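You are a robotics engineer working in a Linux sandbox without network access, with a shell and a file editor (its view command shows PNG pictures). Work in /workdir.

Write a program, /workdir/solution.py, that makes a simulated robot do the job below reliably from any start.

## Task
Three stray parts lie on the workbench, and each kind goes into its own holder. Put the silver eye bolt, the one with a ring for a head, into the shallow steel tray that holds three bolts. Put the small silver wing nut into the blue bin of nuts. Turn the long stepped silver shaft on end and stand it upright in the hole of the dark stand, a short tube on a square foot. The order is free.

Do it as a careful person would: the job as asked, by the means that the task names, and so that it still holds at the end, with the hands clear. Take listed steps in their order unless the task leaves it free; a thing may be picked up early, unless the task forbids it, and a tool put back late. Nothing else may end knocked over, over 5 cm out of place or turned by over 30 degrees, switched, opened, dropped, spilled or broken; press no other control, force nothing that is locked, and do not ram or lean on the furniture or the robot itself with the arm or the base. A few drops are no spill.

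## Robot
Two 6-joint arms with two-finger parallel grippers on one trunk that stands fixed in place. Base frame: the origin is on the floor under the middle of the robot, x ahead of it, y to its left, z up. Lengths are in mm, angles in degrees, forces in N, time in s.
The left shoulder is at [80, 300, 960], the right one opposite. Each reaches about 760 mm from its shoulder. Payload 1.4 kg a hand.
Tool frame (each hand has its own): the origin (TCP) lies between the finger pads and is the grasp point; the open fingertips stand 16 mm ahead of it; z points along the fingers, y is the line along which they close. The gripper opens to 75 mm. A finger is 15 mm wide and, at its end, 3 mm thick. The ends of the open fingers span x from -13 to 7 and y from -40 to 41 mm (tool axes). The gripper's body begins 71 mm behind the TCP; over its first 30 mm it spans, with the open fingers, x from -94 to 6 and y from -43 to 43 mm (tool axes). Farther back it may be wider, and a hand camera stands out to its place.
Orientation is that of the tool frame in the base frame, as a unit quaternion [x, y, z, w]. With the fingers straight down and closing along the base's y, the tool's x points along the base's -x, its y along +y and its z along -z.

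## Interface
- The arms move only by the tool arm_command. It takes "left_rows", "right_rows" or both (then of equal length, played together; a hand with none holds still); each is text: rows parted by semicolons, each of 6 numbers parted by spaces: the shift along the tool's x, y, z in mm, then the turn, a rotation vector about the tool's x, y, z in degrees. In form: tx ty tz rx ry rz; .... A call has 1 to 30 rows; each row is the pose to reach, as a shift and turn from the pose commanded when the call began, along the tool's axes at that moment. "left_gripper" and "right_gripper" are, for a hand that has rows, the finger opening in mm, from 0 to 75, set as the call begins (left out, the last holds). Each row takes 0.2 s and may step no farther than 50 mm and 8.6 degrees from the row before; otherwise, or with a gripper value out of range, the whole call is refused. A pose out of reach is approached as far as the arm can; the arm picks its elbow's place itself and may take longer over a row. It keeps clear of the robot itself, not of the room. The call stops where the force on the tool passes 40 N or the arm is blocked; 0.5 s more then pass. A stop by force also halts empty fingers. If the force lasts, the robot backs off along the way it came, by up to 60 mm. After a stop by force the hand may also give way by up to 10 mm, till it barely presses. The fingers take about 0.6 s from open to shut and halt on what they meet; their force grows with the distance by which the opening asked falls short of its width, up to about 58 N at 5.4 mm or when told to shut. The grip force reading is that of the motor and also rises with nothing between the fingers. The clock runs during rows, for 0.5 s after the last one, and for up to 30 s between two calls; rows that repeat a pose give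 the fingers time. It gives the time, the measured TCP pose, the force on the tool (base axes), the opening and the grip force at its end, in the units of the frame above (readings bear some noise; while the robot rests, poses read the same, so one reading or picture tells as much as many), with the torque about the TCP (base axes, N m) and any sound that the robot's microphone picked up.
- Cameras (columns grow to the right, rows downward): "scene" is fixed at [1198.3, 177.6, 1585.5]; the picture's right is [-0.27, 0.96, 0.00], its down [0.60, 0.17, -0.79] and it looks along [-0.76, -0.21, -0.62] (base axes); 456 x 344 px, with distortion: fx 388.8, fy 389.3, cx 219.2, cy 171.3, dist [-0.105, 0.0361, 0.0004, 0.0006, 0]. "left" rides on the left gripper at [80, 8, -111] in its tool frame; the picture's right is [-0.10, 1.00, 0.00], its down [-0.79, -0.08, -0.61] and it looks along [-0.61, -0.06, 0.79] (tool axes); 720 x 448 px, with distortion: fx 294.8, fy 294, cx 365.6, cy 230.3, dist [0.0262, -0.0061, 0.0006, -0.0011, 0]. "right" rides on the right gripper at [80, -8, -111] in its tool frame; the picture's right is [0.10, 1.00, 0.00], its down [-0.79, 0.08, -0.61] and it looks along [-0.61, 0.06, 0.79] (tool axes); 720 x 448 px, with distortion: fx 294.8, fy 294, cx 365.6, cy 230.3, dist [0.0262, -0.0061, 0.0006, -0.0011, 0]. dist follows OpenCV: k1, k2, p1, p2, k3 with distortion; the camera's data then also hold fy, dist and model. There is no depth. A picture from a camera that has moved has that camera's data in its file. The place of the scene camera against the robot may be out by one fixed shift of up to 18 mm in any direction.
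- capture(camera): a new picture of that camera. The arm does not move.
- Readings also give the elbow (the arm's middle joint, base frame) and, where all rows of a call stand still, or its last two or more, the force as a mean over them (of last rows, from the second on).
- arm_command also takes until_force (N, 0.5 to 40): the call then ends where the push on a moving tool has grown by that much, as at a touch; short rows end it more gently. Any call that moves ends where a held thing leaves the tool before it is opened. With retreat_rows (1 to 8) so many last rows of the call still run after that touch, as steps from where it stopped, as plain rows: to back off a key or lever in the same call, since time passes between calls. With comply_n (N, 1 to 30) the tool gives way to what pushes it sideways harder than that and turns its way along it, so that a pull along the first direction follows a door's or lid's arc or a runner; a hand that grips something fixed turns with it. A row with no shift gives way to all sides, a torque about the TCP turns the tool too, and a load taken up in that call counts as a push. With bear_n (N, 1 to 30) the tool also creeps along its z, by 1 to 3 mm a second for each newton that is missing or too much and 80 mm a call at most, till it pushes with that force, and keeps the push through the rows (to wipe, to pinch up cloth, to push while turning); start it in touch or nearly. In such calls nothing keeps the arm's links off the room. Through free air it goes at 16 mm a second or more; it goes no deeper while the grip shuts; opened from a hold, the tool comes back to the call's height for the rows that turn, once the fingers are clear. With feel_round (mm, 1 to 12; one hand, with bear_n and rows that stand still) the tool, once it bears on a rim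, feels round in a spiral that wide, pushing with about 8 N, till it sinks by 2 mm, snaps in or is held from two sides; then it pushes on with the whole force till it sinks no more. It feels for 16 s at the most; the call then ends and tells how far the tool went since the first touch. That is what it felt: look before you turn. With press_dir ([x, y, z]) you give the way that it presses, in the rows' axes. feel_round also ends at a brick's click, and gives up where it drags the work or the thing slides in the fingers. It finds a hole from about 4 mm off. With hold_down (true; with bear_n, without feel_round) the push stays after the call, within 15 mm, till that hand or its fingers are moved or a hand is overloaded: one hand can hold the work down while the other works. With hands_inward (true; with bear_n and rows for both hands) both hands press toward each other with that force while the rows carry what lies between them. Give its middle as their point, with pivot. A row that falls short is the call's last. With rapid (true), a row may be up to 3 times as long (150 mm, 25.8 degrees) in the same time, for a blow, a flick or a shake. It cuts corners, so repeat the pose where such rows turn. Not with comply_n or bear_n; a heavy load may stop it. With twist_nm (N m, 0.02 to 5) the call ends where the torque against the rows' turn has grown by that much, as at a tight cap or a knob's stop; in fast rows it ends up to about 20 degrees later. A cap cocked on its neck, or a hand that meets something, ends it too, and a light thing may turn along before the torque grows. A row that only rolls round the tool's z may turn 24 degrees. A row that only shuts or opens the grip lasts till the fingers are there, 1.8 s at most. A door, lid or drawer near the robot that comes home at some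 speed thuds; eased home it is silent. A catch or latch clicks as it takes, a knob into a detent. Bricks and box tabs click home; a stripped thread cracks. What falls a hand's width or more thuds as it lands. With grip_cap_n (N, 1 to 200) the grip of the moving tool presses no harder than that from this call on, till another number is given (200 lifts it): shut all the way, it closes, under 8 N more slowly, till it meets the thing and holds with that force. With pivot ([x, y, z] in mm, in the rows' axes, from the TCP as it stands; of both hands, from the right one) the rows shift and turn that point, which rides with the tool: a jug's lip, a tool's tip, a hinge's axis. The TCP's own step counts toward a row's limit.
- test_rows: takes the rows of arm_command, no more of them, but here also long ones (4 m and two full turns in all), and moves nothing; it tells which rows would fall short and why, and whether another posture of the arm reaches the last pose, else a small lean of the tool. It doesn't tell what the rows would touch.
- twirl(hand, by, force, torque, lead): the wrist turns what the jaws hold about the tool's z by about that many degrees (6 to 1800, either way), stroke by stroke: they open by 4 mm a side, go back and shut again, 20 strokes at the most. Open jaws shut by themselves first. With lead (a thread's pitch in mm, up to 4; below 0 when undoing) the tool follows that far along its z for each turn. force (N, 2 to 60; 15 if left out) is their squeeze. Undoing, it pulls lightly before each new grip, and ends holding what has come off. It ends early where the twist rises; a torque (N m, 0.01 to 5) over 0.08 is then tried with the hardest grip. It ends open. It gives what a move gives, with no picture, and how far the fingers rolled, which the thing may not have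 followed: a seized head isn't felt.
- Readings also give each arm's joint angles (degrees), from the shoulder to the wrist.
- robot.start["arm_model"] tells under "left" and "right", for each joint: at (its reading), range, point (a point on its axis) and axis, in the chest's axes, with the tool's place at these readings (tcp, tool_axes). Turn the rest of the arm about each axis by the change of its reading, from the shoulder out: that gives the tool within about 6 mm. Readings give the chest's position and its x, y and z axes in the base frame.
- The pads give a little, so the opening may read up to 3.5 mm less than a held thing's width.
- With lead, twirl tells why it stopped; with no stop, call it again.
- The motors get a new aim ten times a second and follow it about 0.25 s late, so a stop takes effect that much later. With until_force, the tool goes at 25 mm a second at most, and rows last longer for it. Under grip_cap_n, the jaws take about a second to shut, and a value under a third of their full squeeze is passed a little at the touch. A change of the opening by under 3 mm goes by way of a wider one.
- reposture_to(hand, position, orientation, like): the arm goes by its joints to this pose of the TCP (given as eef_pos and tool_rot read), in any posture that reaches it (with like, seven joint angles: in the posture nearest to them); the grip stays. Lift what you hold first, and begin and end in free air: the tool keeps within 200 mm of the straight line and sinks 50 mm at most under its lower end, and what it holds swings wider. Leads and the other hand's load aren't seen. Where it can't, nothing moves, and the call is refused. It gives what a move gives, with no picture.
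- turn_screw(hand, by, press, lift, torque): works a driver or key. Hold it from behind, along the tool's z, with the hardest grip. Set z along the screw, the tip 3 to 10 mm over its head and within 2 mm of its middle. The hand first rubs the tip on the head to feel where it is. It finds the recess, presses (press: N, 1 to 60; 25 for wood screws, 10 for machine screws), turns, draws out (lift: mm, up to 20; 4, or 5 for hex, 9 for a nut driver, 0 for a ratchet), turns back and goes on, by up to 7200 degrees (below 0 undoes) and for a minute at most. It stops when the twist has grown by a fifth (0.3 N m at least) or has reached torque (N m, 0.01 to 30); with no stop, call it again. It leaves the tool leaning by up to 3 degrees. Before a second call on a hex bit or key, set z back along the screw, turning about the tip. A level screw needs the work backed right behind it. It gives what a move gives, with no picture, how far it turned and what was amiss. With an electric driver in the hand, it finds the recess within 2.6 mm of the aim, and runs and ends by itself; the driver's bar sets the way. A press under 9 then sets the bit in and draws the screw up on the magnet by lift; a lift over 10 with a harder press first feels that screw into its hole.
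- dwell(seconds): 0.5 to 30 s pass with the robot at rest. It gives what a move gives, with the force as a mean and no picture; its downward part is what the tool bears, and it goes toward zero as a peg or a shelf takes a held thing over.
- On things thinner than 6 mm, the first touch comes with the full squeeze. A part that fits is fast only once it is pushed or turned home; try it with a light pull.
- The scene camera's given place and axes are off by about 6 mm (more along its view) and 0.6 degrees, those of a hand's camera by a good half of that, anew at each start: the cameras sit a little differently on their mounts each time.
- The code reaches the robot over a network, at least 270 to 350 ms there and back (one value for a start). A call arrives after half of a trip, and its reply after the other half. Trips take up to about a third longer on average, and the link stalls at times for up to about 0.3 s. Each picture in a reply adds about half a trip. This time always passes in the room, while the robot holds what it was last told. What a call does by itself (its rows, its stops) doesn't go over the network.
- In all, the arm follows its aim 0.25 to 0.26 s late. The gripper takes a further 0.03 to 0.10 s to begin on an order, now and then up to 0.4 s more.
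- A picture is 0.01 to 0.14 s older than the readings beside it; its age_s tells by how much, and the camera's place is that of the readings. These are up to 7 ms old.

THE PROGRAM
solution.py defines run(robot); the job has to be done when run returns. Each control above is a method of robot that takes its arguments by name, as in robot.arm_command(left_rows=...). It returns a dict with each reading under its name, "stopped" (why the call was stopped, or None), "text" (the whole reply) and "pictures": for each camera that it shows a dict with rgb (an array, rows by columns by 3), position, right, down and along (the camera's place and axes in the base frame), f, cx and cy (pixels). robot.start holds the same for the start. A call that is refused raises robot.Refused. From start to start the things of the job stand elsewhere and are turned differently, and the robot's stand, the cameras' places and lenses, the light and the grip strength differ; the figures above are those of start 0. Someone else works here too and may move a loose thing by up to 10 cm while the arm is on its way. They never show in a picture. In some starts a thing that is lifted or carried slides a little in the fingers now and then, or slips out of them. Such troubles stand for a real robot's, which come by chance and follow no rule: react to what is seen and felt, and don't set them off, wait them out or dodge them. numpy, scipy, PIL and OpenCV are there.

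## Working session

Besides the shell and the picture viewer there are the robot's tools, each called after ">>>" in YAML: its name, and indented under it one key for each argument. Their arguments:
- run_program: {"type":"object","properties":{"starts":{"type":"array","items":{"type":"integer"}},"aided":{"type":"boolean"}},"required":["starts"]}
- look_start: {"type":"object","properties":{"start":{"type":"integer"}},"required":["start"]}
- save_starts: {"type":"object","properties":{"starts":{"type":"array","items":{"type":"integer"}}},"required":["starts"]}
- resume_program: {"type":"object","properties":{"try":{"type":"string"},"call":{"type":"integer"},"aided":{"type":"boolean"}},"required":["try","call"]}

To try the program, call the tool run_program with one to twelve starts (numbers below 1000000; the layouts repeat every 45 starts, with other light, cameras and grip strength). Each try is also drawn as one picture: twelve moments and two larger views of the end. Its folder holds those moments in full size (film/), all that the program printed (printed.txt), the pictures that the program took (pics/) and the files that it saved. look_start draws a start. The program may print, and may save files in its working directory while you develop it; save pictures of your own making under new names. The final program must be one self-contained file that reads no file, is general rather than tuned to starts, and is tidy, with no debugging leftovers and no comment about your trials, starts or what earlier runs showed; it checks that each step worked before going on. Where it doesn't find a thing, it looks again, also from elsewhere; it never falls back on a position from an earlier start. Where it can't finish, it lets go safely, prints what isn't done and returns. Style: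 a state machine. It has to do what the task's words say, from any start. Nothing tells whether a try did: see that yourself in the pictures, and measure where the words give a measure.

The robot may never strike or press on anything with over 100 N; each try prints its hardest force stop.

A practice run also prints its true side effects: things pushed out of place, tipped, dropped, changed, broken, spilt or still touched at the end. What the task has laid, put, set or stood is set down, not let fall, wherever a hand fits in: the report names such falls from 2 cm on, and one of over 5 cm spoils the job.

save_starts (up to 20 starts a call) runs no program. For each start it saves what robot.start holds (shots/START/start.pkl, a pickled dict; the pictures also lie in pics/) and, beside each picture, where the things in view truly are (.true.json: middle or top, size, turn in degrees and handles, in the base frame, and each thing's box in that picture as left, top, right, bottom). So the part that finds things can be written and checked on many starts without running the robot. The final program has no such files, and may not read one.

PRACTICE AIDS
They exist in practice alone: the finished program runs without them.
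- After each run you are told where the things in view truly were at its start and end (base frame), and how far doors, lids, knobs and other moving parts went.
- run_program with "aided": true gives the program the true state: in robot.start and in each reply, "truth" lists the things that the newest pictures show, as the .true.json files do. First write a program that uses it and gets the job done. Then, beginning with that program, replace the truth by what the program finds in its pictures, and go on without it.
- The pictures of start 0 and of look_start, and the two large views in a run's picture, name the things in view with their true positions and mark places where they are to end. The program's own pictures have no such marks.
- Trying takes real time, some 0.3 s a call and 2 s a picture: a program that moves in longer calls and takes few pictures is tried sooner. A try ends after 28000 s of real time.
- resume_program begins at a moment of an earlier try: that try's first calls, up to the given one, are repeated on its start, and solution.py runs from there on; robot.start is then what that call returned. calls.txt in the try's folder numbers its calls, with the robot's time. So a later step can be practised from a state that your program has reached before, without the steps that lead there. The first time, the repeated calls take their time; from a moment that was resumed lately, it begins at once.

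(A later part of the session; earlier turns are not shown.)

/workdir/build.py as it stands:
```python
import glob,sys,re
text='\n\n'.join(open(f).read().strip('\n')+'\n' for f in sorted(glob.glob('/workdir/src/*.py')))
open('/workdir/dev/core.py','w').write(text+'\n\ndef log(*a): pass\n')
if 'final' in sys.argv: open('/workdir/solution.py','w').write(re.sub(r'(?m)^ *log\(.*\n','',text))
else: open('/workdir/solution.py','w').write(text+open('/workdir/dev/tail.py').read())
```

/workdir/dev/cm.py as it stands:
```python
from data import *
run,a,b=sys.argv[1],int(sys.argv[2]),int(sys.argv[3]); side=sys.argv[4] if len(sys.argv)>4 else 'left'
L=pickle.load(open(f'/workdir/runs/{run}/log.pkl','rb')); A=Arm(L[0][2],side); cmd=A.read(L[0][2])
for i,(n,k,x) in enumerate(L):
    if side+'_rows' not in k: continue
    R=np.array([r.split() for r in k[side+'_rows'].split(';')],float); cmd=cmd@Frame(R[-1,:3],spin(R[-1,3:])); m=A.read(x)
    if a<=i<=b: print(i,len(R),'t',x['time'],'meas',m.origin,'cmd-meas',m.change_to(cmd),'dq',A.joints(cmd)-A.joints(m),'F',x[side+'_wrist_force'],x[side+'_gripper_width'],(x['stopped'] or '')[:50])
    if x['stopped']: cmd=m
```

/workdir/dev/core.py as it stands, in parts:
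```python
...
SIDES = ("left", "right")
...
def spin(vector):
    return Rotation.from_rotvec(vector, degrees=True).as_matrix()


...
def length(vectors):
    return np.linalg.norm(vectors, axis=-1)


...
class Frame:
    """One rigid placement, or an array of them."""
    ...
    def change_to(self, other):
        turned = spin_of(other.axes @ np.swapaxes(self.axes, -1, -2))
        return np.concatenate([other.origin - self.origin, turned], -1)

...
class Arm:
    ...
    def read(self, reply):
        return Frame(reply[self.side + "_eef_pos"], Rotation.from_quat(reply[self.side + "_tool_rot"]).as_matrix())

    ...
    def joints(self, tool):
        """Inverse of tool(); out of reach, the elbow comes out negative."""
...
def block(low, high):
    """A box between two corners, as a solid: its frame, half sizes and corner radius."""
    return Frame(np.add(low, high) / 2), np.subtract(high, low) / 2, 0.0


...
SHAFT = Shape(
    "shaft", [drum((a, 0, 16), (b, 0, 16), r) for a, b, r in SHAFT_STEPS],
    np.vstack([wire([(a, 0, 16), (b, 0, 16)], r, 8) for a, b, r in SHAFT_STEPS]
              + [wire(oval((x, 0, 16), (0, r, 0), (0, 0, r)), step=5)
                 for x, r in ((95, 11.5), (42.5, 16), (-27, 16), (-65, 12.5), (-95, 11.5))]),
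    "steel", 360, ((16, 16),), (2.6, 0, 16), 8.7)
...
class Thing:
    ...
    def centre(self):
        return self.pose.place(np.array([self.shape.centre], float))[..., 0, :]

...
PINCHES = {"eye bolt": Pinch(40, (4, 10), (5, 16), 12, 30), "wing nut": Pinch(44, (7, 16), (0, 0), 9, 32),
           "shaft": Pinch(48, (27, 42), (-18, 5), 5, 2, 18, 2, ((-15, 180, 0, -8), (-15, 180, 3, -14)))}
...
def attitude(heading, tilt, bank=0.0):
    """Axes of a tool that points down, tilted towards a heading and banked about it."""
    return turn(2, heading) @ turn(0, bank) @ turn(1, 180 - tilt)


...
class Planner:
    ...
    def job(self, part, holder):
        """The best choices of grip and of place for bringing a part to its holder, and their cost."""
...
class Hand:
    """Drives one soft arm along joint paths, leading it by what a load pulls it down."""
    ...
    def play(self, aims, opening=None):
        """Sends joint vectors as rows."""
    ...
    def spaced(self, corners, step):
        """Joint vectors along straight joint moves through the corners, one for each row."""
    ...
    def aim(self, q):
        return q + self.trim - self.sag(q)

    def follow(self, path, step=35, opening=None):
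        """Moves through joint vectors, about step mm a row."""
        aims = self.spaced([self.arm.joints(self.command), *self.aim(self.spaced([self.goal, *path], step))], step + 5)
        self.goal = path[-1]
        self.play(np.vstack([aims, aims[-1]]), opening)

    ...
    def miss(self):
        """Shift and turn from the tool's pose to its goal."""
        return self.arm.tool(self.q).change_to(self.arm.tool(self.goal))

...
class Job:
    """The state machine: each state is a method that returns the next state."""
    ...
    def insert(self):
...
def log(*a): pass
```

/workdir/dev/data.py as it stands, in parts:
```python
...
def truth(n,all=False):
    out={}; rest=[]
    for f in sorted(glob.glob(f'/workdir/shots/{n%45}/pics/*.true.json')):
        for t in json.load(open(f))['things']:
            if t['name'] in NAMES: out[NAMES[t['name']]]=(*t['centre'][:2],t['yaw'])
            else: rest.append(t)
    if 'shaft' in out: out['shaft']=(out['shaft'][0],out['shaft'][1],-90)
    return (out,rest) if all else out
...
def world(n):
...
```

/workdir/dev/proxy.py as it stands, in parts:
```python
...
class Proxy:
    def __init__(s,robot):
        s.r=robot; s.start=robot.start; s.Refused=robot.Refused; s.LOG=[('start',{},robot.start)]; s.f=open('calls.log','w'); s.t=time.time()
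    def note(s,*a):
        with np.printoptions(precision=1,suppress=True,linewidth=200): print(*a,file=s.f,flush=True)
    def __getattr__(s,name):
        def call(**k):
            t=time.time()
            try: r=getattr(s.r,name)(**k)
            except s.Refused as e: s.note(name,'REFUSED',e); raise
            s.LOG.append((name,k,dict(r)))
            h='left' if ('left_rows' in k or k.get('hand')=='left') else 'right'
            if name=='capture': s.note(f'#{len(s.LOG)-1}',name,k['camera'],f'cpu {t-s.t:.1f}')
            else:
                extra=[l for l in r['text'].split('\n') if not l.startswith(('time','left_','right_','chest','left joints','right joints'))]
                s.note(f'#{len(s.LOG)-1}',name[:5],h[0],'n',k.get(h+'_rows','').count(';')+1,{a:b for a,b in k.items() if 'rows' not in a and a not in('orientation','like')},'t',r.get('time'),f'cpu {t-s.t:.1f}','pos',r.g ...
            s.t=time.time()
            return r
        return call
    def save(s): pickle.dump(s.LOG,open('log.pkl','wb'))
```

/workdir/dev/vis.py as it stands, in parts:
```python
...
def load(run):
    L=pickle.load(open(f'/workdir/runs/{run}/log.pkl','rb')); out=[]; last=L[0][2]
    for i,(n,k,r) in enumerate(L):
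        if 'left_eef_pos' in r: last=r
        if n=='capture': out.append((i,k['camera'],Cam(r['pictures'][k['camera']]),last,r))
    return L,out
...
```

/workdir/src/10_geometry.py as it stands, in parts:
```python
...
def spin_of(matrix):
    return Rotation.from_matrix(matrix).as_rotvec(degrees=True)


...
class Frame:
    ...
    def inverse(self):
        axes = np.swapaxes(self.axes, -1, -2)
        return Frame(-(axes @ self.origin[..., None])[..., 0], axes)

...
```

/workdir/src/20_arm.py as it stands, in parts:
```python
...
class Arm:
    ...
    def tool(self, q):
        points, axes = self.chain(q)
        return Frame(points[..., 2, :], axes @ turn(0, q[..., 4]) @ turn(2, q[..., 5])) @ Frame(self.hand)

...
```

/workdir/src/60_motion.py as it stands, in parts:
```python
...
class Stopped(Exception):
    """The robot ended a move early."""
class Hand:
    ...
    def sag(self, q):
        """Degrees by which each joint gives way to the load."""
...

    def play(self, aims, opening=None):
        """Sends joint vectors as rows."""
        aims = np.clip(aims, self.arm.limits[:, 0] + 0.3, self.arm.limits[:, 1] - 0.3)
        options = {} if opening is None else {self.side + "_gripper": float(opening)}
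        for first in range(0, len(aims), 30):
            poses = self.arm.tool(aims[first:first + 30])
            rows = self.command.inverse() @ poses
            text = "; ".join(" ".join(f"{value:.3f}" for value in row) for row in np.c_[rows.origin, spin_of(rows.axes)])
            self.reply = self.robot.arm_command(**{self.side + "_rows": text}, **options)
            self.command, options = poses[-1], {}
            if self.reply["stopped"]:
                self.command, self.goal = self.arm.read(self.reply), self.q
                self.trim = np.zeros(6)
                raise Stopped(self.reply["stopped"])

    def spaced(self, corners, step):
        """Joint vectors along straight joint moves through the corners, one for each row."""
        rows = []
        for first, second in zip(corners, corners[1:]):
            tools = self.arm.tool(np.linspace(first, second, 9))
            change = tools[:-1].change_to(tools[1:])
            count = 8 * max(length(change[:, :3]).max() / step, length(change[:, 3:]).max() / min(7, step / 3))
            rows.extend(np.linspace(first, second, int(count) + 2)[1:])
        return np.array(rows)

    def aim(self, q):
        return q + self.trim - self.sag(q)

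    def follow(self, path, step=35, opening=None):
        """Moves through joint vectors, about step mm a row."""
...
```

```bash
cd /workdir && dev/py dev/cm.py 009_start0 138 147;  dev/py dev/cm.py 009_start1 100 150 | tail -14; dev/py - <<'E'
from data import *
L=pickle.load(open('/workdir/runs/009_start0/log.pkl','rb'))
for i in (142,143,144,145): print(i,L[i][2]['text']); 
print(L[143][1]); print(L[144][1]); print(L[145][1])
E
tail -n 40 runs/009_start0/calls.txt | cut -c1-200
```

```text
138 2 t 415.2 meas [498.7 250.3 878.4] cmd-meas [-0.3 -0.4 -2.7  0.4  0.2  0.1] dq [-0.2  0.3  0.1 -0.1 -0.4 -0.4] F [1.8, -0.3, 1.1] 48.0 
139 5 t 417.2 meas [499.1 250.3 877.6] cmd-meas [-0.7 -0.4 -1.9  0.2  0.3  0.1] dq [-0.1  0.2  0.   0.1 -0.2 -0.3] F [-1.8, -0.1, 0.6] 32.0 
140 3 t 418.6 meas [497.4 249.  879.2] cmd-meas [ 9.1 -8.1 24.8 -2.7 -3.5  0.1] dq [-0.  -2.2 -1.5  0.1  2.6 -0. ] F [8.8, 1.0, -6.4] 32.0 
141 9 t 421.3 meas [497.4 249.9 927.1] cmd-meas [ 9.8 -9.2 37.3 -3.1 -5.8 -0.1] dq [-0.  -3.6 -1.9 -0.5  3.  -0.1] F [0.3, -1.4, -10.8] 32.0 
142 28 t 428.6 meas [ 729.2  102.8 1057.7] cmd-meas [ -4.6   2.1 108.4  -6.  -16.3  -0.1] dq [  0.1  -3.3  -2.6 -11.5   0.2  -0.1] F [-7.8, 2.8, -8.0] 32.0 
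143 4 t 430.7 meas [ 725.3  103.8 1009.7] cmd-meas [  3.5  -0.3 128.2  -7.5 -20.4  -0.2] dq [  0.2  -3.4  -2.9 -15.4   0.4  -0.1] F [-2.1, 0.9, -0.5] 31.4 stopped in row 4 (left hand): the arm was blocked;
144 2 t 431.9 meas [ 725.4  103.8 1009.7] cmd-meas [-0.1  0.   0.   0.1  0.1  0.1] dq [-0.   0.  -0.1  0.2 -0.1  0. ] F [0.4, 0.0, 0.0] 31.5 
145 5 t 434.1 meas [ 725.2  104.  1009.3] cmd-meas [ 0.1 -0.2  0.4 -0.1 -0.1  0.1] dq [-0.   0.  -0.1 -0.1 -0.1 -0.1] F [0.0, -0.1, 1.0] 75.2 
146 19 t 439.0 meas [ 382.5  333.2 1093.1] cmd-meas [ -7.8   0.5 -16.1  -0.2   0.   -0.1] dq [ 0.4 -3.3  7.5 -4.2  0.3  0.3] F [-0.1, -0.1, -0.9] 75.2 
135 5 t 401.8 meas [510.5 197.5 922.6] cmd-meas [-0.5  2.  -5.2  0.4  0.3  0.4] dq [ 0.1  0.3  0.7 -0.5 -0.4 -0.2] F [0.1, -1.1, 1.9] 47.6 
136 3 t 403.2 meas [511.2 199.3 904.9] cmd-meas [-0.7  2.1 -6.6  0.3  0.7  0.4] dq [ 0.2  0.6  0.3 -0.3 -0.2 -0.2] F [0.4, -0.5, 1.7] 47.6 
137 3 t 404.7 meas [512.6 199.3 890.8] cmd-meas [-1.2  2.5 -7.5  0.3  0.7  0.4] dq [ 0.2  0.6  0.6 -0.5 -0.2 -0.1] F [-1.1, -0.1, 1.3] 47.6 
138 2 t 405.9 meas [511.5 199.8 887.5] cmd-meas [-0.5  2.7 -6.9  0.4  0.7  0.4] dq [ 0.2  0.8  0.2 -0.2 -0.3 -0.2] F [0.1, -1.3, 1.2] 47.6 
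139 5 t 407.9 meas [511.2 200.  886.3] cmd-meas [-0.2  2.5 -5.7  0.2  0.5  0.3] dq [ 0.3  0.6  0.3 -0.4 -0.1  0. ] F [-0.1, -0.2, 1.9] 33.1 
140 3 t 409.3 meas [513.3 200.3 888.5] cmd-meas [20.7 -8.9 29.9 -2.8 -6.3 -0. ] dq [-0.1 -2.1 -1.6 -2.9  1.8 -0.5] F [-3.0, -0.8, -7.0] 33.1 
141 9 t 411.9 meas [510.6 200.3 932.5] cmd-meas [15.9 -9.9 45.9 -3.2 -7.7  0.2] dq [-0.3 -3.9 -2.  -2.1  1.9 -1. ] F [0.2, 0.4, -10.6] 33.0 
142 29 t 419.9 meas [733.8  51.4 990.7] cmd-meas [-10.5  -2.4 185.6 -14.6 -26.8  -0.9] dq [ -0.5  -6.8  -4.1 -19.6   0.4   0. ] F [1.4, -0.4, -5.3] 31.8 stopped in row 29 (left hand): the arm was blocked
143 2 t 421.6 meas [733.9  51.6 986.9] cmd-meas [-0.1 -0.2  3.8 -0.3 -0.5  0.2] dq [-0.1 -0.2 -0.1 -0.3 -0.3 -0.1] F [2.2, -2.4, -0.7] 31.7 stopped in row 2 (left hand): the arm was blocked;
144 2 t 422.8 meas [733.9  51.6 986.9] cmd-meas [0. 0. 0. 0. 0. 0.] dq [0. 0. 0. 0. 0. 0.] F [2.9, -1.4, 0.2] 31.7 
145 5 t 424.8 meas [733.1  49.4 985.1] cmd-meas [ 0.8  2.2  1.8 -0.  -0.2  0.4] dq [ 0.1  0.1 -0.4  0.1 -0.3  0. ] F [-0.8, -1.3, 0.2] 74.3 
146 20 t 429.9 meas [ 386.   326.5 1078.8] cmd-meas [-1.5 -0.8  4.4  0.   0.9  0.3] dq [-0.2  0.9 -2.2  2.2 -0.3 -0.4] F [3.2, 0.2, 3.3] 74.3 
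148 24 t 437.1 meas [ 640.7  -10.5 1017. ] cmd-meas [ 1.4 -3.2 -9.   1.   0.8  0.1] dq [-0.3  1.8 -2.   1.3 -0.5  0.1] F [-3.0, 2.7, 0.9] 74.3 
150 30 t 448.4 meas [611.5  22.  951.8] cmd-meas [ 0.5  2.6 -8.   0.6  1.   0.5] dq [ 0.2  1.2 -1.   1.  -0.2 -0.2] F [-7.2, 3.8, -3.1] 74.3 
142 time: 428.6
left_eef_pos: [729.2, 102.8, 1057.7]
left_tool_rot: [0.026, 0.709, -0.031, 0.704]
left_wrist_force: [-7.8, 2.8, -8.0]
left_torque: [-0.03, -0.05, 0.01]
left_gripper_width: 32.0
left_grasp_force: 58.1
left_joint angles: [20.0, 46.9, 0.0, 65.3, -21.8, 105.4, 0.5]
left_elbow: [258.8, 226.1, 1140.4]
right_eef_pos: [386.2, -324.9, 1079.7]
right_tool_rot: [0.043, 0.973, -0.001, 0.229]
right_wrist_force: [1.1, 0.9, -0.7]
right_torque: [0.01, -0.06, 0.03]
right_gripper_width: 74.8
right_grasp_force: 0.0
right_joint angles: [-4.9, 0.9, 0.0, 81.9, 70.8, 89.1, 0.4]
right_elbow: [87.2, -301.2, 1224.3]
left joints allow a turn about the tool's z of: [110.0, -110.0]
chest position: [0.1, 0.1, 960.1]
chest axes: [[1.0, 0.0, -0.0002], [0.0, 1.0, 0.0], [0.0002, 0.0, 1.0]]
143 time: 430.7
left_eef_pos: [725.3, 103.8, 1009.7]
left_tool_rot: [0.037, 0.742, -0.02, 0.67]
left_wrist_force: [-2.1, 0.9, -0.5]
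left_torque: [0.03, 0.34, -0.05]
left_gripper_width: 31.4
left_grasp_force: 58.3
left_joint angles: [20.1, 48.6, 0.0, 68.1, -20.6, 105.4, 0.5]
left_elbow: [264.8, 225.0, 1134.9]
right_eef_pos: [386.3, -324.5, 1079.6]
right_tool_rot: [0.042, 0.973, 0.0, 0.229]
right_wrist_force: [-0.1, -0.7, -0.1]
right_torque: [0.0, -0.01, 0.0]
right_gripper_width: 74.8
right_grasp_force: 0.1
right_joint angles: [-4.9, 0.9, 0.0, 81.9, 70.8, 89.0, 0.3]
right_elbow: [87.2, -301.2, 1224.3]
left joints allow a turn about the tool's z of: [110.0, -110.0]
chest position: [-0.1, 0.1, 960.1]
chest axes: [[1.0, 0.0, 0.0], [0.0, 1.0, 0.0], [0.0, 0.0, 1.0]]
stops so far: 1
stopped in row 4 (left hand): the arm was blocked; the commanded pose is now the measured one
144 time: 431.9
left_eef_pos: [725.4, 103.8, 1009.7]
left_tool_rot: [0.037, 0.741, -0.021, 0.67]
left_wrist_force: [0.4, 0.0, 0.0]
left_mean force: [-0.43, 0.16, 0.12]
left_torque: [0.04, 0.29, -0.04]
left_gripper_width: 31.5
left_grasp_force: 58.4
left_joint angles: [20.1, 48.6, 0.0, 68.1, -20.6, 105.4, 0.5]
left_elbow: [264.8, 225.0, 1134.9]
right_eef_pos: [386.2, -324.6, 1079.6]
right_tool_rot: [0.042, 0.973, 0.0, 0.229]
right_wrist_force: [0.0, 0.8, -0.4]
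right_mean force: [-0.32, 0.25, -0.42]
right_torque: [-0.01, -0.01, 0.01]
right_gripper_width: 74.8
right_grasp_force: 0.0
right_joint angles: [-4.9, 0.9, 0.0, 81.9, 70.8, 89.0, 0.3]
right_elbow: [87.2, -301.2, 1224.3]
left joints allow a turn about the tool's z of: [110.0, -110.0]
chest position: [-0.1, 0.1, 960.1]
chest axes: [[1.0, 0.0, 0.0], [0.0, 1.0, 0.0], [0.0, 0.0, 1.0]]
stops so far: 1
145 time: 434.1
left_eef_pos: [725.2, 104.0, 1009.3]
left_tool_rot: [0.038, 0.742, -0.02, 0.669]
left_wrist_force: [0.0, -0.1, 1.0]
left_mean force: [0.05, -0.14, 0.04]
left_torque: [-0.01, -0.01, 0.04]
left_gripper_width: 75.2
left_grasp_force: 0.2
left_joint angles: [20.0, 48.6, 0.0, 68.1, -20.5, 105.4, 0.5]
left_elbow: [264.8, 225.0, 1134.9]
left hand out of reach, approached as far as the arm can: row 1 (row 1: the arm can't take that pose from this posture; short by 0.0 mm and 4.0 degrees)
right_eef_pos: [386.2, -324.6, 1079.6]
right_tool_rot: [0.042, 0.973, 0.0, 0.229]
right_wrist_force: [-1.0, -0.3, -0.1]
right_mean force: [-0.2, -0.1, -0.13]
right_torque: [0.03, 0.01, -0.05]
right_gripper_width: 74.8
right_grasp_force: 0.1
right_joint angles: [-4.9, 0.9, 0.0, 81.9, 70.8, 89.0, 0.3]
right_elbow: [87.2, -301.2, 1224.3]
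left joints allow a turn about the tool's z of: [110.0, -110.0]
chest position: [-0.1, 0.1, 960.1]
chest axes: [[1.0, 0.0, 0.0], [0.0, 1.0, 0.0], [0.0, 0.0, 1.0]]
stops so far: 1
{'left_rows': '10.444 0.448 -1.040 0.061 0.655 0.163; 20.851 0.942 -2.248 0.121 1.311 0.325; 28.318 1.434 -3.769 0.121 1.320 0.328; 28.318 1.434 -3.769 0.121 1.320 0.328'}
{'left_rows': '-0.000 0.000 0.000 -0.000 -0.000 -0.000; -0.000 0.000 0.000 -0.000 -0.000 -0.000'}
{'left_rows': '0.000 0.000 0.000 -0.000 0.000 0.000; 0.000 0.000 0.000 -0.000 0.000 0.000; 0.000 0.000 0.000 -0.000 0.000 0.000; 0.000 0.000 0.000 -0.000 0.000 0.000; 0.000 0.000 0.000 -0.000 0.000 0.000', 'left_gripper': 75.0}
114 340.0 s arm_command
115 341.2 s arm_command
116 342.4 s arm_command
117 343.6 s arm_command
118 344.8 s arm_command
119 346.9 s arm_command
120 349.5 s arm_command
121 349.8 s capture
122 361.8 s arm_command
123 362.1 s capture
124 365.4 s capture
125 373.4 s arm_command
126 373.6 s capture
127 382.4 s arm_command
128 382.7 s capture
129 394.9 s arm_command
130 402.1 s arm_command
131 402.4 s capture
132 406.8 s arm_command
133 408.6 s arm_command
134 410.0 s arm_command
135 411.3 s arm_command
136 412.8 s arm_command
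137 414.0 s arm_command
138 415.2 s arm_command
139 417.2 s arm_command
140 418.6 s arm_command
141 421.3 s arm_command
142 428.6 s arm_command
143 430.7 s arm_command
144 431.9 s arm_command
145 434.1 s arm_command
146 439.0 s arm_command
147 439.3 s capture
148 444.8 s arm_command
149 445.3 s capture
150 457.2 s arm_command
151 457.5 s capture
152 467.5 s arm_command
153 473.7 s arm_command
```

View /workdir/runs/009_start0/film.png

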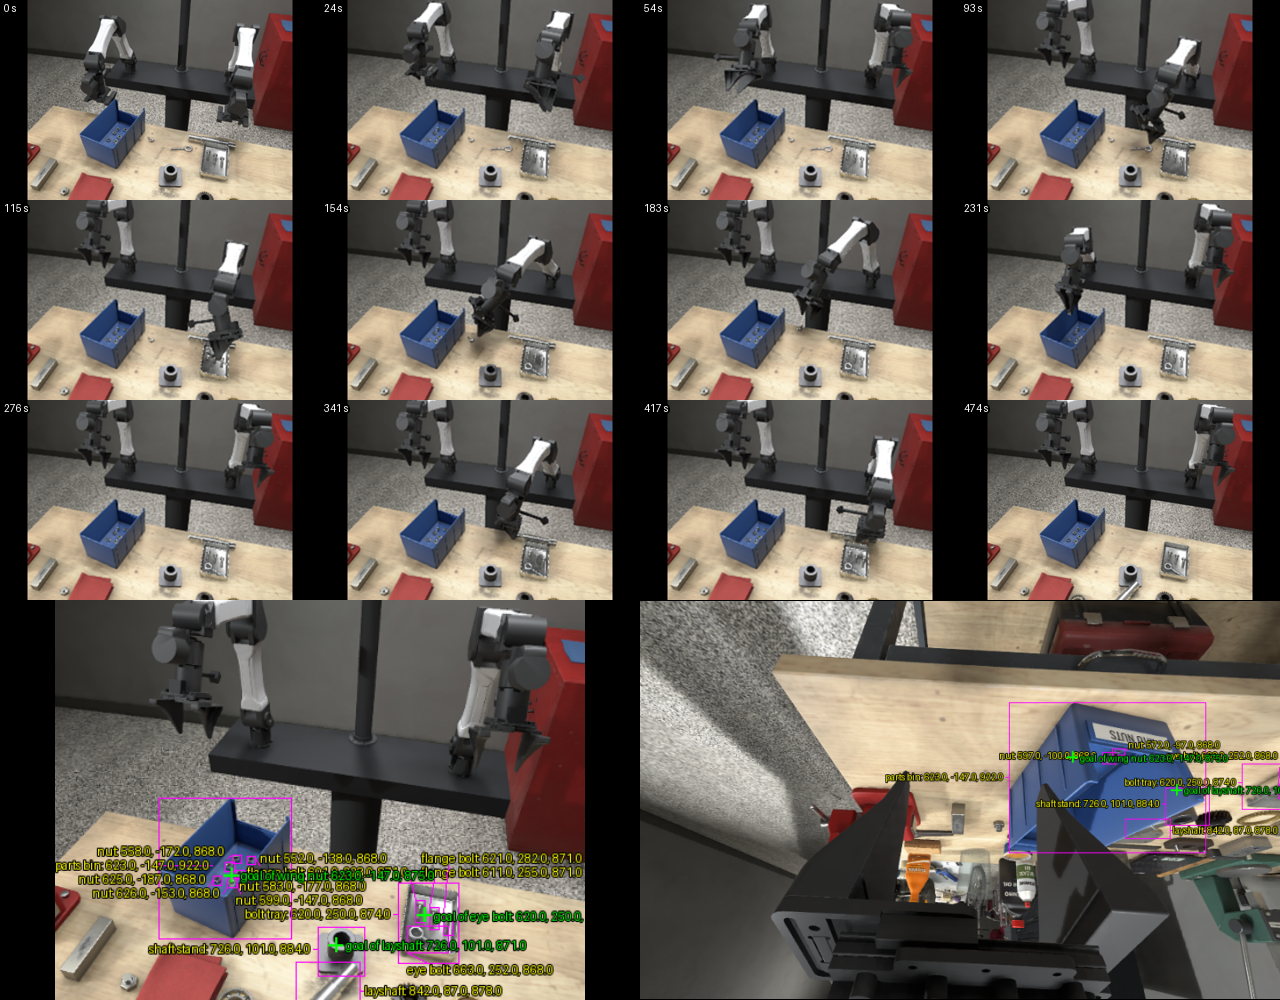

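```bash
cd /workdir && df -h . | tail -1 && cat > dev/resume.py <<'E'
import sys,pickle; sys.path.insert(0,'/workdir/dev')
from core import *
from proxy import Proxy
def hands(robot,run,call):
    L=pickle.load(open(f'/workdir/runs/{run}/log.pkl','rb')); P=Proxy(robot); now=robot.start; P.start=L[0][2]; H={}
    for side in SIDES:
        h=Hand(P,side)
        for n,k,x in L[1:call+1]:
            if side+'_rows' in k:
                R=np.array([r.split() for r in k[side+'_rows'].split(';')],float); h.command=h.command@Frame(R[-1,:3],spin(R[-1,3:]))
        h.reply=now; h.goal=h.q; H[side]=h
    return P,H
E
cat > solution.py <<'E'
import sys; sys.path.insert(0,'/workdir/dev')
from resume import *
def run(robot):
    P,H=hands(robot,'009_start0',141); h=H['left']
    h.held=Thing(SHAFT,Frame((0,0,0))@Frame((0,0,5),np.eye(3))@Frame((16,0,-16))); h.weight=8.7
    P.note(h.arm.limits,h.arm.links,h.arm.hand)
    def st(tag): P.note('>',tag,'cmd-meas',h.arm.read(h.reply).change_to(h.command),'miss',h.miss())
    def up():
        try:
            goal=h.arm.joints(Frame((640,250,1190),attitude(0,90)))
            aims=h.spaced([h.arm.joints(h.command),h.aim(goal)],20); h.goal=goal; h.play(aims); st('up')
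        except Stopped: st('up stopped')
    h.follow([h.arm.joints(Frame((500,250,1050),attitude(0,20)))],20); st('mid')
    up()
    for n in (1,1,1,2,2,3,3,4,6):
        try: h.play(np.tile(h.arm.joints(h.command),(n,1))); st(f'zero {n}')
        except Stopped:
            st(f'zero {n} stopped'); h.reply=P.dwell(seconds=1); st('dwell'); break
    up()
    h.reply=P.dwell(seconds=3); st('dwell')
    P.save()
E
echo ok
```

```text
/dev/vda        252G  2.2G   79G   3% /
ok
```

>>> resume_program:
  try: "009_start0"
  call: 141

```text
start 0: the program ran to its end; ended at 437 s after 6 calls; force stops 0; side effects: layshaft is still touched; picture: runs/010_start0/film.png
truly, at the start (base frame, mm): eye bolt middle [588.0, 118.0, 864.0], turned -73.0 degrees; bolt tray middle [620.0, 250.0, 874.0], turned 0.0 degrees; wing nut middle [577.0, -14.0, 870.0], turned 73.0 degrees; parts bin middle [623.0, -147.0, 922.0], turned -101.0 degrees; layshaft middle [529.0, 230.0, 876.0], turned -94.0 degrees; shaft stand middle [726.0, 101.0, 884.0], turned -78.0 degrees; nut middle [558.0, -172.0, 868.0], turned -55.0 degrees; flange bolt middle [601.0, 223.0, 872.0], turned 0.0 degrees; flange bolt middle [611.0, 250.0, 872.0], turned 0.0 degrees; nut middle [583.0, -177.0, 868.0], turned 14.0 degrees; flange bolt middle [621.0, 277.0, 872.0], turned 0.0 degrees; nut middle [552.0, -138.0, 868.0], turned -78.0 degrees; nut middle [599.0, -147.0, 868.0], turned -9.0 degrees; nut middle [625.0, -187.0, 868.0], turned 83.0 degrees; nut middle [626.0, -153.0, 868.0], turned 60.0 degrees; synchro ring middle [785.0, 330.0, 864.0], turned -90.0 degrees
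truly, at the end (base frame, mm): eye bolt middle [663.0, 251.0, 868.0], turned 62.0 degrees; bolt tray middle [621.0, 250.0, 874.0], turned 0.0 degrees; wing nut middle [704.0, -154.0, 874.0], turned 3.0 degrees; parts bin middle [623.0, -147.0, 922.0], turned -101.0 degrees; layshaft middle [619.0, 251.0, 1147.0], turned -1.0 degrees; shaft stand middle [726.0, 101.0, 884.0], turned -78.0 degrees; flange bolt middle [611.0, 255.0, 871.0], turned -4.0 degrees; flange bolt middle [601.0, 228.0, 871.0], turned -4.0 degrees; flange bolt middle [621.0, 282.0, 871.0], turned -4.0 degrees; nut middle [558.0, -172.0, 868.0], turned -55.0 degrees; nut middle [583.0, -177.0, 868.0], turned 14.0 degrees; nut middle [552.0, -138.0, 868.0], turned -78.0 degrees; idler gear middle [790.0, 230.0, 874.0], turned -90.0 degrees; nut middle [625.0, -187.0, 868.0], turned 83.0 degrees; nut middle [599.0, -147.0, 868.0], turned -9.0 degrees; synchro ring middle [785.0, 330.0, 864.0], turned -90.0 degrees
truly, parts that move: right workbench drawer slides from 0 (shut) to 565 (open) mm: 0 at the start, 0 to 0 on the way, 0 at the end; ball bearing inner race turns from 0 (shut) to 360 (open) degrees: -0 at the start, -0 to -0 on the way, -0 at the end
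```

```bash
cd /workdir && cut -c1-300 runs/010_start0/calls.log; cat runs/010_start0/calls.txt | tail -8
```

```text
[[-148.   173. ]
 [ -88.   118. ]
 [   0.   161.3]
 [ -74.2  101.8]
 [ -88.7   87.3]
 [-118.   118. ]] [264.  252.3  74. ] [ 44.    0.  166.3]
#1 arm_c l n 16 {} t 420.4 cpu 0.1 pos [499.8, 252.7, 1042.6] F [3.1, -0.2, -8.6] w 31.6 57.6
> mid cmd-meas [ 3.7 -3.1 34.5 -0.9 -6.4 -0.4] miss [ 0.2 -2.7  7.4 -0.3 -1.1 -0.4]
#2 arm_c l n 16 {} t 424.9 cpu 0.0 pos [636.1, 250.1, 1096.5] F [1.1, -0.3, -7.5] w 31.6 57.8 stops so far: 1 stopped in row 16 (left hand): the arm was blocked; the commanded pose is now the measured one
> up stopped cmd-meas [0. 0. 0. 0. 0. 0.] miss [0. 0. 0. 0. 0. 0.]
#3 arm_c l n 1 {} t 426.5 cpu 0.0 pos [609.3, 253.2, 1010.8] F [1.7, 0.1, -7.4] w 31.6 57.8 stops so far: 2 stopped in row 1 (left hand): the arm was blocked; the commanded pose is now the measured one
> zero 1 stopped cmd-meas [0. 0. 0. 0. 0. 0.] miss [0. 0. 0. 0. 0. 0.]
#4 dwell r n 1 {'seconds': 1} t 428.3 cpu 0.0 pos [386.5, -325.3, 1079.5] F [-0.4, 0.3, -0.4] w 74.6 0.0 stops so far: 2
> dwell cmd-meas [0.1 0.  0.2 0.  0.  0. ] miss [ 0.1  0.   0.2 -0.  -0.   0. ]
#5 arm_c l n 16 {} t 432.9 cpu 0.0 pos [622.5, 252.3, 1166.7] F [2.0, 0.2, -6.5] w 31.6 58.2 stops so far: 3 stopped in row 16 (left hand): the arm was blocked; the commanded pose is now the measured one
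> up stopped cmd-meas [0. 0. 0. 0. 0. 0.] miss [0. 0. 0. 0. 0. 0.]
#6 dwell r n 1 {'seconds': 3} t 436.6 cpu 0.0 pos [386.5, -325.2, 1079.5] F [0.5, -0.2, 0.0] w 74.6 0.1 stops so far: 3
> dwell cmd-meas [ 0.  -0.1  9.2 -0.2 -1.5  0. ] miss [ 0.  -0.1  9.2 -0.2 -1.5  0. ]
140 413.7 s arm_command
141 416.3 s arm_command
142 420.4 s arm_command
143 424.9 s arm_command
144 426.5 s arm_command
145 428.3 s dwell
146 432.9 s arm_command
147 436.6 s dwell
```

```bash
cd /workdir && cat > solution.py <<'E'
import sys; sys.path.insert(0,'/workdir/dev')
from resume import *
def run(robot):
    P,H=hands(robot,'009_start0',141); h=H['left']
    h.held=Thing(SHAFT,Frame((0,0,0))@Frame((0,0,5),np.eye(3))@Frame((16,0,-16))); h.weight=8.7
    def st(tag):
        c=h.arm.read(h.reply).change_to(h.command); P.note('>',tag,'gap',length(c[:3]).round(),length(c[3:]).round(1),'miss',h.miss())
    def rep(x,z,tilt):
        h.goal=h.arm.joints(Frame((x,250,z),attitude(0,tilt))); h.command=h.arm.tool(h.aim(h.goal))
        try: h.reply=P.reposture_to(hand='left',position=h.command.origin.tolist(),orientation=Rotation.from_matrix(h.command.axes).as_quat().tolist())
        except P.Refused: pass
        st(f'rep {tilt}')
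    def zero(n=1,**k):
        try: h.reply=P.arm_command(left_rows=';'.join(['0 0 0 0 0 0']*n),**k)
        except P.Refused: return
        st(f'zero {k}'); return h.reply['stopped']
    h.follow([h.arm.joints(Frame((500,250,1050),attitude(0,20)))],20); st('mid')
    for x,z,t in ((540,1080,35),(560,1100,42),(570,1120,50),(590,1140,58),(600,1160,66)):
        rep(x,z,t)
        if zero(3): break
    for k in ({'comply_n':30},{'until_force':40},{'rapid':True},{'twist_nm':5},{'bear_n':1,'press_dir':[0,1,0]}):
        rep(640,1190,90); zero(2,**k)
    rep(640,1190,90); rep(640,1180,90); rep(643,1180,90); rep(646,1180,90)
    P.save()
E
echo ok
```

```text
ok
```

>>> resume_program:
  try: "009_start0"
  call: 141

```text
start 0: the program ran to its end; ended at 452 s after 25 calls; force stops 0; side effects: layshaft is still touched; picture: runs/011_start0/film.png
truly, at the start (base frame, mm): eye bolt middle [588.0, 118.0, 864.0], turned -73.0 degrees; bolt tray middle [620.0, 250.0, 874.0], turned 0.0 degrees; wing nut middle [577.0, -14.0, 870.0], turned 73.0 degrees; parts bin middle [623.0, -147.0, 922.0], turned -101.0 degrees; layshaft middle [529.0, 230.0, 876.0], turned -94.0 degrees; shaft stand middle [726.0, 101.0, 884.0], turned -78.0 degrees; nut middle [558.0, -172.0, 868.0], turned -55.0 degrees; flange bolt middle [601.0, 223.0, 872.0], turned 0.0 degrees; flange bolt middle [611.0, 250.0, 872.0], turned 0.0 degrees; nut middle [583.0, -177.0, 868.0], turned 14.0 degrees; flange bolt middle [621.0, 277.0, 872.0], turned 0.0 degrees; nut middle [552.0, -138.0, 868.0], turned -78.0 degrees; nut middle [599.0, -147.0, 868.0], turned -9.0 degrees; nut middle [625.0, -187.0, 868.0], turned 83.0 degrees; nut middle [626.0, -153.0, 868.0],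 turned 60.0 degrees; synchro ring middle [785.0, 330.0, 864.0], turned -90.0 degrees
truly, at the end (base frame, mm): eye bolt middle [663.0, 251.0, 868.0], turned 62.0 degrees; bolt tray middle [621.0, 250.0, 874.0], turned 0.0 degrees; parts bin middle [623.0, -147.0, 922.0], turned -101.0 degrees; layshaft middle [639.0, 250.0, 1172.0], turned -1.0 degrees; shaft stand middle [726.0, 101.0, 884.0], turned -78.0 degrees; nut middle [558.0, -172.0, 868.0], turned -55.0 degrees; flange bolt middle [611.0, 255.0, 871.0], turned -4.0 degrees; flange bolt middle [621.0, 282.0, 871.0], turned -4.0 degrees; flange bolt middle [601.0, 228.0, 871.0], turned -4.0 degrees; nut middle [583.0, -177.0, 868.0], turned 14.0 degrees; nut middle [552.0, -138.0, 868.0], turned -78.0 degrees; nut middle [625.0, -187.0, 868.0], turned 83.0 degrees; nut middle [599.0, -147.0, 868.0], turned -9.0 degrees; idler gear middle [790.0, 230.0, 874.0], turned -90.0 degrees; nut middle [572.0, -97.0, 868.0], turned -101.0 degrees; nut middle [626.0, -153.0, 868.0], turned 60.0 degrees
```

```bash
cd /workdir && W=230 dev/lg 011_start0 | sed 's/stops so far//'
```

```text
#1 l n 16 t 420.4 pos [499.2, 252.2, 1044.8] w 31.6 57.6
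> mid gap 33.0 6.2 miss [0.8 -2.2 5.2 -0.1 -0.9 -0.5]
#2 repos l n 1 {'hand': 'left', 'position': [552.4818443989154, 249.1784302230791, 1123.614912412167]} t 421.5 pos [546.6, 250.8, 1078.0] w 31.6 57.8
> rep 35 gap 46.0 8.4 miss [-6.6 -0.8 2. 0.1 0.7 -0.3]
#3 l n 3 t 423.0 pos [545.5, 250.6, 1077.3] w 31.6 57.8
> zero gap 47.0 8.8 miss [-5.5 -0.6 2.7 0.1 0.4 -0.2]
#4 repos l n 1 {'hand': 'left', 'position': [573.6518242818252, 249.24977632563494, 1153.4217338589651]} t 424.1 pos [563.0, 249.9, 1093.7] w 31.6 57.9
> rep 42 gap 61.0 11.5 miss [-3. 0.1 6.3 0.1 -0.7 -0.3]
#5 l n 3 t 425.5 pos [563.0, 250.0, 1093.6] w 31.6 58.2
> zero gap 61.0 11.6 miss [-3. 0. 6.4 0.2 -0.8 -0.2]
#6 repos l n 1 {'hand': 'left', 'position': [583.622788907331, 249.3731718685213, 1184.83072174548]} t 426.6 pos [573.5, 250.7, 1117.8] w 31.6 57.9
> rep 50 gap 68.0 12.7 miss [-3.5 -0.7 2.2 0.3 -0.1 -0.4]
#7 l n 3 t 428.1 pos [573.4, 250.7, 1118.0] w 31.6 58.2
> zero gap 68.0 12.6 miss [-3.4 -0.7 2. 0.3 0.1 -0.4]
#8 repos l n 1 {'hand': 'left', 'position': [600.4931696686792, 249.7715593863826, 1217.2579173098902]} t 429.1 pos [594.2, 250.4, 1134.8] w 31.6 57.6
> rep 58 gap 83.0 14.7 miss [-4.2 -0.4 5.2 0.3 -0.4 -0.3]
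#9 l n 3 t 430.5 pos [594.1, 250.4, 1134.9] w 31.6 57.6
> zero gap 83.0 14.6 miss [-4.1 -0.4 5.1 0.4 -0.3 -0.3]
#10 repos l n 1 {'hand': 'left', 'position': [605.3577318494627, 250.29229917788018, 1248.1669487501363]} t 431.6 pos [603.2, 251.0, 1158.8] w 31.6 58.2
> rep 66 gap 89.0 15.8 miss [-3.2 -1. 1.2 0.4 -0.1 -0.2]
#11 l n 3 t 433.1 pos [603.2, 250.9, 1158.4] w 31.6 58.2
> zero gap 90.0 15.8 miss [-3.2 -0.9 1.6 0.4 -0.1 -0.2]
#12 repos l n 1 {'hand': 'left', 'position': [621.8143597825099, 252.20338369203728, 1302.0945860392817]} t 434.3 pos [643.9, 249.7, 1187.5] w 31.6 57.8
> rep 90 gap 117.0 18.9 miss [-3.9 0.3 2.5 -0. -0.1 -0. ]
#13 l n 2 {'comply_n': 30} t 436.0 pos [635.5, 251.0, 1096.6] w 31.6 57.9 : 1 stopped in row 2 (left hand): the arm was blocked; the commanded pose is now the measured one
> zero {'comply_n': 30} gap 206.0 35.0 miss [4.5 -1. 93.4 -1.9 -16.1 0.1]
#14 repos l n 1 {'hand': 'left', 'position': [621.8143597825099, 252.20338369203728, 1302.0945860392817]} t 437.1 pos [643.2, 251.7, 1180.1] w 31.6 58.5 : 1
> rep 90 gap 124.0 19.7 miss [-3.2 -1.7 9.9 -0. -1. -0. ]
#15 l n 2 {'until_force': 40} t 438.8 pos [633.9, 251.3, 1097.6] w 31.6 57.8 : 2 stopped in row 2 (left hand): the arm was blocked; the commanded pose is now the measured one
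> zero {'until_force': 40} gap 205.0 34.8 miss [6.1 -1.3 92.4 -1.7 -15.9 0.1]
#16 repos l n 1 {'hand': 'left', 'position': [621.8143597825099, 252.20338369203728, 1302.0945860392817]} t 439.9 pos [641.7, 251.2, 1181.1] w 31.6 57.8 : 2
> rep 90 gap 123.0 19.7 miss [-1.7 -1.2 8.9 -0. -1. 0. ]
#17 l n 2 {'rapid': True} t 441.6 pos [633.1, 251.6, 1099.0] w 31.6 57.9 : 3 stopped in row 2 (left hand): the arm was blocked; the commanded pose is now the measured one
> zero {'rapid': True} gap 203.0 34.4 miss [6.9 -1.6 91. -1.8 -15.5 0. ]
#18 repos l n 1 {'hand': 'left', 'position': [621.8143597825099, 252.20338369203728, 1302.0945860392817]} t 442.8 pos [644.0, 249.5, 1178.7] w 31.6 57.8 : 3
> rep 90 gap 125.0 19.9 miss [-4. 0.5 11.3 -0. -1.1 0.2]
#19 l n 2 {'twist_nm': 5} t 444.5 pos [634.8, 251.1, 1088.6] w 31.6 58.3 : 4 stopped in row 2 (left hand): the arm was blocked; the commanded pose is now the measured one
> zero {'twist_nm': 5} gap 214.0 35.9 miss [5.2 -1.1 101.4 -2. -17. 0. ]
#20 repos l n 1 {'hand': 'left', 'position': [621.8143597825099, 252.20338369203728, 1302.0945860392817]} t 445.6 pos [642.4, 249.9, 1180.0] w 31.6 58.4 : 4
> rep 90 gap 124.0 19.4 miss [-2.4 0.1 10. -0. -0.6 0.2]
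#21 l n 2 {'bear_n': 1, 'press_dir': [0, 1, 0]} t 447.3 pos [633.3, 252.6, 1087.1] w 31.6 58.3 : 5 stopped in row 2 (left hand): the arm was blocked; the commanded pose is now the measured one
> zero {'bear_n': 1, 'press_dir': [0, 1, 0]} gap 215.0 35.8 miss [6.7 -2.6 102.9 -2. -16.9 -0. ]
#22 repos l n 1 {'hand': 'left', 'position': [621.8143597825099, 252.20338369203728, 1302.0945860392817]} t 448.4 pos [641.1, 249.8, 1180.3] w 31.6 58.0 : 5
> rep 90 gap 123.0 20.1 miss [-1.1 0.2 9.7 -0. -1.3 0.3]
#23 repos l n 1 {'hand': 'left', 'position': [622.960124495334, 252.06462122098432, 1292.2250640925736]} t 449.4 pos [641.1, 249.8, 1181.3] w 31.6 57.8 : 5
> rep 90 gap 112.0 18.8 miss [-1.1 0.2 -1.3 0.1 -0. 0.2]
#24 repos l n 1 {'hand': 'left', 'position': [625.7983099693527, 252.06922483504658, 1292.5894271513523]} t 450.5 pos [641.3, 250.3, 1181.0] w 31.6 58.2 : 5
> rep 90 gap 113.0 19.0 miss [1.7 -0.3 -1. 0.1 -0.2 0.1]
#25 repos l n 1 {'hand': 'left', 'position': [628.6342676544102, 252.07402860673426, 1292.9547748294792]} t 451.5 pos [642.0, 250.1, 1181.1] w 31.6 58.4 : 5
> rep 90 gap 113.0 18.8 miss [4. -0.1 -1.1 -0. -0. 0.2]
```

```bash
cd /workdir
cat > dev/tail.py <<'E'


import sys, os, io, pickle, traceback; sys.path.insert(0,'/workdir/dev')
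from proxy import Proxy
CONFIG={}; exec(open('/workdir/dev/config.py').read(),CONFIG)
def show(a):
    if isinstance(a,Thing): return f"<{a.centre[0]:.1f} {a.centre[1]:.1f} {a.centre[2]:.0f} y{a.pose.yaw:.0f} m{a.match:.2f} v{len(a.views)}>"
    if isinstance(a,(float,np.floating)): return f"{a:.2f}"
    return a
def named():
    G=globals(); d={k:v for k,v in G.items() if isinstance(v,(Shape,Pinch)) or (isinstance(v,type) and v.__module__==Job.__module__)}
    d.update({'P:'+k:v for k,v in PINCHES.items()}); d['PROXY']=PROXY; return d
def checkpoint(job,state):
    ids={id(v):k for k,v in named().items()}; os.makedirs('ck',exist_ok=True)
    big={id(getattr(v,a)):a for v in job.world.views+job.world.calibration.views for a in ('rgb','depth','wood')}
    class P(pickle.Pickler):
        def persistent_id(s,o):
            if id(o) in big:
                f=os.path.abspath(f'ck/a{id(o)}.npz')
                if not os.path.exists(f): np.savez_compressed(f,o)
                return f
            return ids.get(id(o))
    with open(f'ck/{PROXY.count():03d}_{state}.pkl','wb') as f: P(f).dump((job,state))
def restore(path):
    d=named()
    class U(pickle.Unpickler):
        def persistent_load(s,k): return np.load(k)['arr_0'] if k.startswith('/') else d[k]
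    return U(open(path,'rb')).load()
def log(*a):
    PROXY.note('>',*map(show,a))
    if a[0]=='STATE':
        if a[1]==CONFIG.get('STOP') and PROXY.count()>PROXY.base: raise KeyboardInterrupt
        if a[1]!='survey': checkpoint(JOB,a[1])
    if 'hook' in CONFIG: CONFIG['hook'](globals(),*a)
def run(robot):
    global PROXY,JOB
    PROXY=Proxy(robot)
    try:
        if CONFIG.get('RESUME'):
            PROXY.base=int(os.path.basename(CONFIG['RESUME'])[:3]); JOB,state=restore(CONFIG['RESUME']); JOB.survey=getattr(JOB,CONFIG.get('STATE') or state)
            for h in JOB.hands: h.reply=robot.start
        else:
            JOB=Job(PROXY)
            if CONFIG.get('ORDER'): JOB.waiting=list(CONFIG['ORDER'])
        if 'before' in CONFIG: CONFIG['before'](globals())
        JOB.run()
    except KeyboardInterrupt: pass
    except Exception: PROXY.note(traceback.format_exc()); raise
    finally: PROXY.save()
E
python - <<'E'
import re
p='/workdir/dev/proxy.py'; s=open(p).read()
s=s.replace("s.t=time.time()\n    def note","s.t=time.time(); s.base=0\n    def count(s): return s.base+len(s.LOG)-1\n    def note").replace("f'#{len(s.LOG)-1}'","f'#{s.count()}'").replace("not in('orientation','like')","not in('orientation','like','position','hand')")
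open(p,'w').write(s)
E
cat > dev/rs <<'E'
#!/bin/bash
# rs [RUN CALL [STATE]] : choose checkpoint to resume; no args clears
cd /workdir; sed -i '/^RESUME/d;/^STATE/d' dev/config.py
if [ -n "$1" ]; then f=$(ls -t $PWD/runs/$1/ck/$(printf %03d $2)_${3:-*}.pkl | tail -1); echo "RESUME='$f'" >> dev/config.py; echo $f; fi
python build.py
E
chmod +x dev/rs; echo "ORDER=['shaft']" > dev/config.py
python - <<'E'
p='/workdir/src/60_motion.py'; s=open(p).read()
a=s.index("    def play(self"); b=s.index("    def spaced(self")
s=s[:a]+'''    def play(self, aims, opening=None):
        """Aims at joint vectors in turn: as rows, or one by one where the load's sag would count as a block."""
        aims = np.clip(aims, self.arm.limits[:, 0] + 0.3, self.arm.limits[:, 1] - 0.3)
        poses = self.arm.tool(aims)
        count = np.argmax(np.r_[length(self.arm.tool(aims + self.sag(aims)).origin - poses.origin) > self.MOST_SAG, True])
        for first in range(0, count, 30):
            self.send_rows(poses[first:min(first + 30, count)], opening)
        for pose in poses[count:]:
            if length(self.command.change_to(pose)) > 0.01:
                self.send_pose(pose)

    def send_rows(self, poses, opening):
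        rows = self.command.inverse() @ poses
        text = "; ".join(" ".join(f"{value:.3f}" for value in row) for row in np.c_[rows.origin, spin_of(rows.axes)])
        grip = {} if opening is None else {self.side + "_gripper": float(opening)}
        self.accept(self.robot.arm_command(**{self.side + "_rows": text}, **grip), poses[-1])

    def send_pose(self, pose):
        self.accept(self.robot.reposture_to(
            hand=self.side, position=pose.origin.tolist(), orientation=Rotation.from_matrix(pose.axes).as_quat().tolist(),
            like=list(self.reply[self.side + "_joint angles"])), pose)

    def accept(self, reply, command):
        self.reply, self.command = reply, command
        if reply["stopped"]:
            self.command, self.goal, self.trim = self.arm.read(reply), self.q, np.zeros(6)
            raise Stopped(reply["stopped"])

'''+s[b:]
s=s.replace("0.33])\n","0.33])\n    MOST_SAG = 65\n",1)
open(p,'w').write(s)
p='/workdir/src/10_geometry.py'; s=open(p).read()
E
dev/rs; dev/py - <<'E'
from data import *
L=pickle.load(open('/workdir/runs/011_start0/log.pkl','rb')); print(L[2][2].keys()); print(L[2][2]['left_joint angles'])
E
```

```text
dict_keys(['stopped', 'text', 'time', 'left_eef_pos', 'left_tool_rot', 'left_wrist_force', 'left_torque', 'left_gripper_width', 'left_grasp_force', 'left_joint angles', 'left_elbow', 'right_eef_pos', 'right_tool_rot', 'right_wrist_force', 'right_torque', 'right_gripper_width', 'right_grasp_force', 'right_joint angles', 'right_elbow', 'chest position', 'chest axes', 'pictures'])
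[6.6, 32.3, 0.0, 44.1, 68.0, 93.9, 5.7]
```

```bash
cd /workdir && python - <<'E'
p='/workdir/dev/proxy.py'; s=open(p).read()
s=s.replace("""f'cpu {t-s.t:.1f}')
            else:""","""f'cpu {t-s.t:.1f}',*s.truth(r))
            else:""")
s=s.replace("    def save(s)","""    def truth(s,r):
        T=r.get('truth') or []; T=T.get('things',[]) if isinstance(T,dict) else T; out=[]; s.known=getattr(s,'known',{})
        for t in T:
            if t['name'] in ('layshaft','shaft stand','eye bolt','wing nut','bolt tray','parts bin'):
                d=f"{t['name']}{t.get('centre')} y{t.get('yaw')}"+(f" tilt{t['tilt']}" if 'tilt' in t else '')
                if s.known.get(t['name'])!=d: out.append(d); s.known[t['name']]=d
        return out
    def save(s)""")
open(p,'w').write(s)
E
python -c "
import json;d=json.load(open('/workdir/shots/0/pics/000_scene.true.json'));print([t for t in d['things'] if t['name']=='layshaft'])"; dev/rs
```

```text
[{'name': 'layshaft', 'centre': [529.0, 230.0, 876.0], 'size': [32.0, 32.0, 190.0], 'yaw': -94.0, 'tilt': 90, 'foot_top_z': [860.0, 892.0], 'box': [277, 230, 358, 257]}]
```

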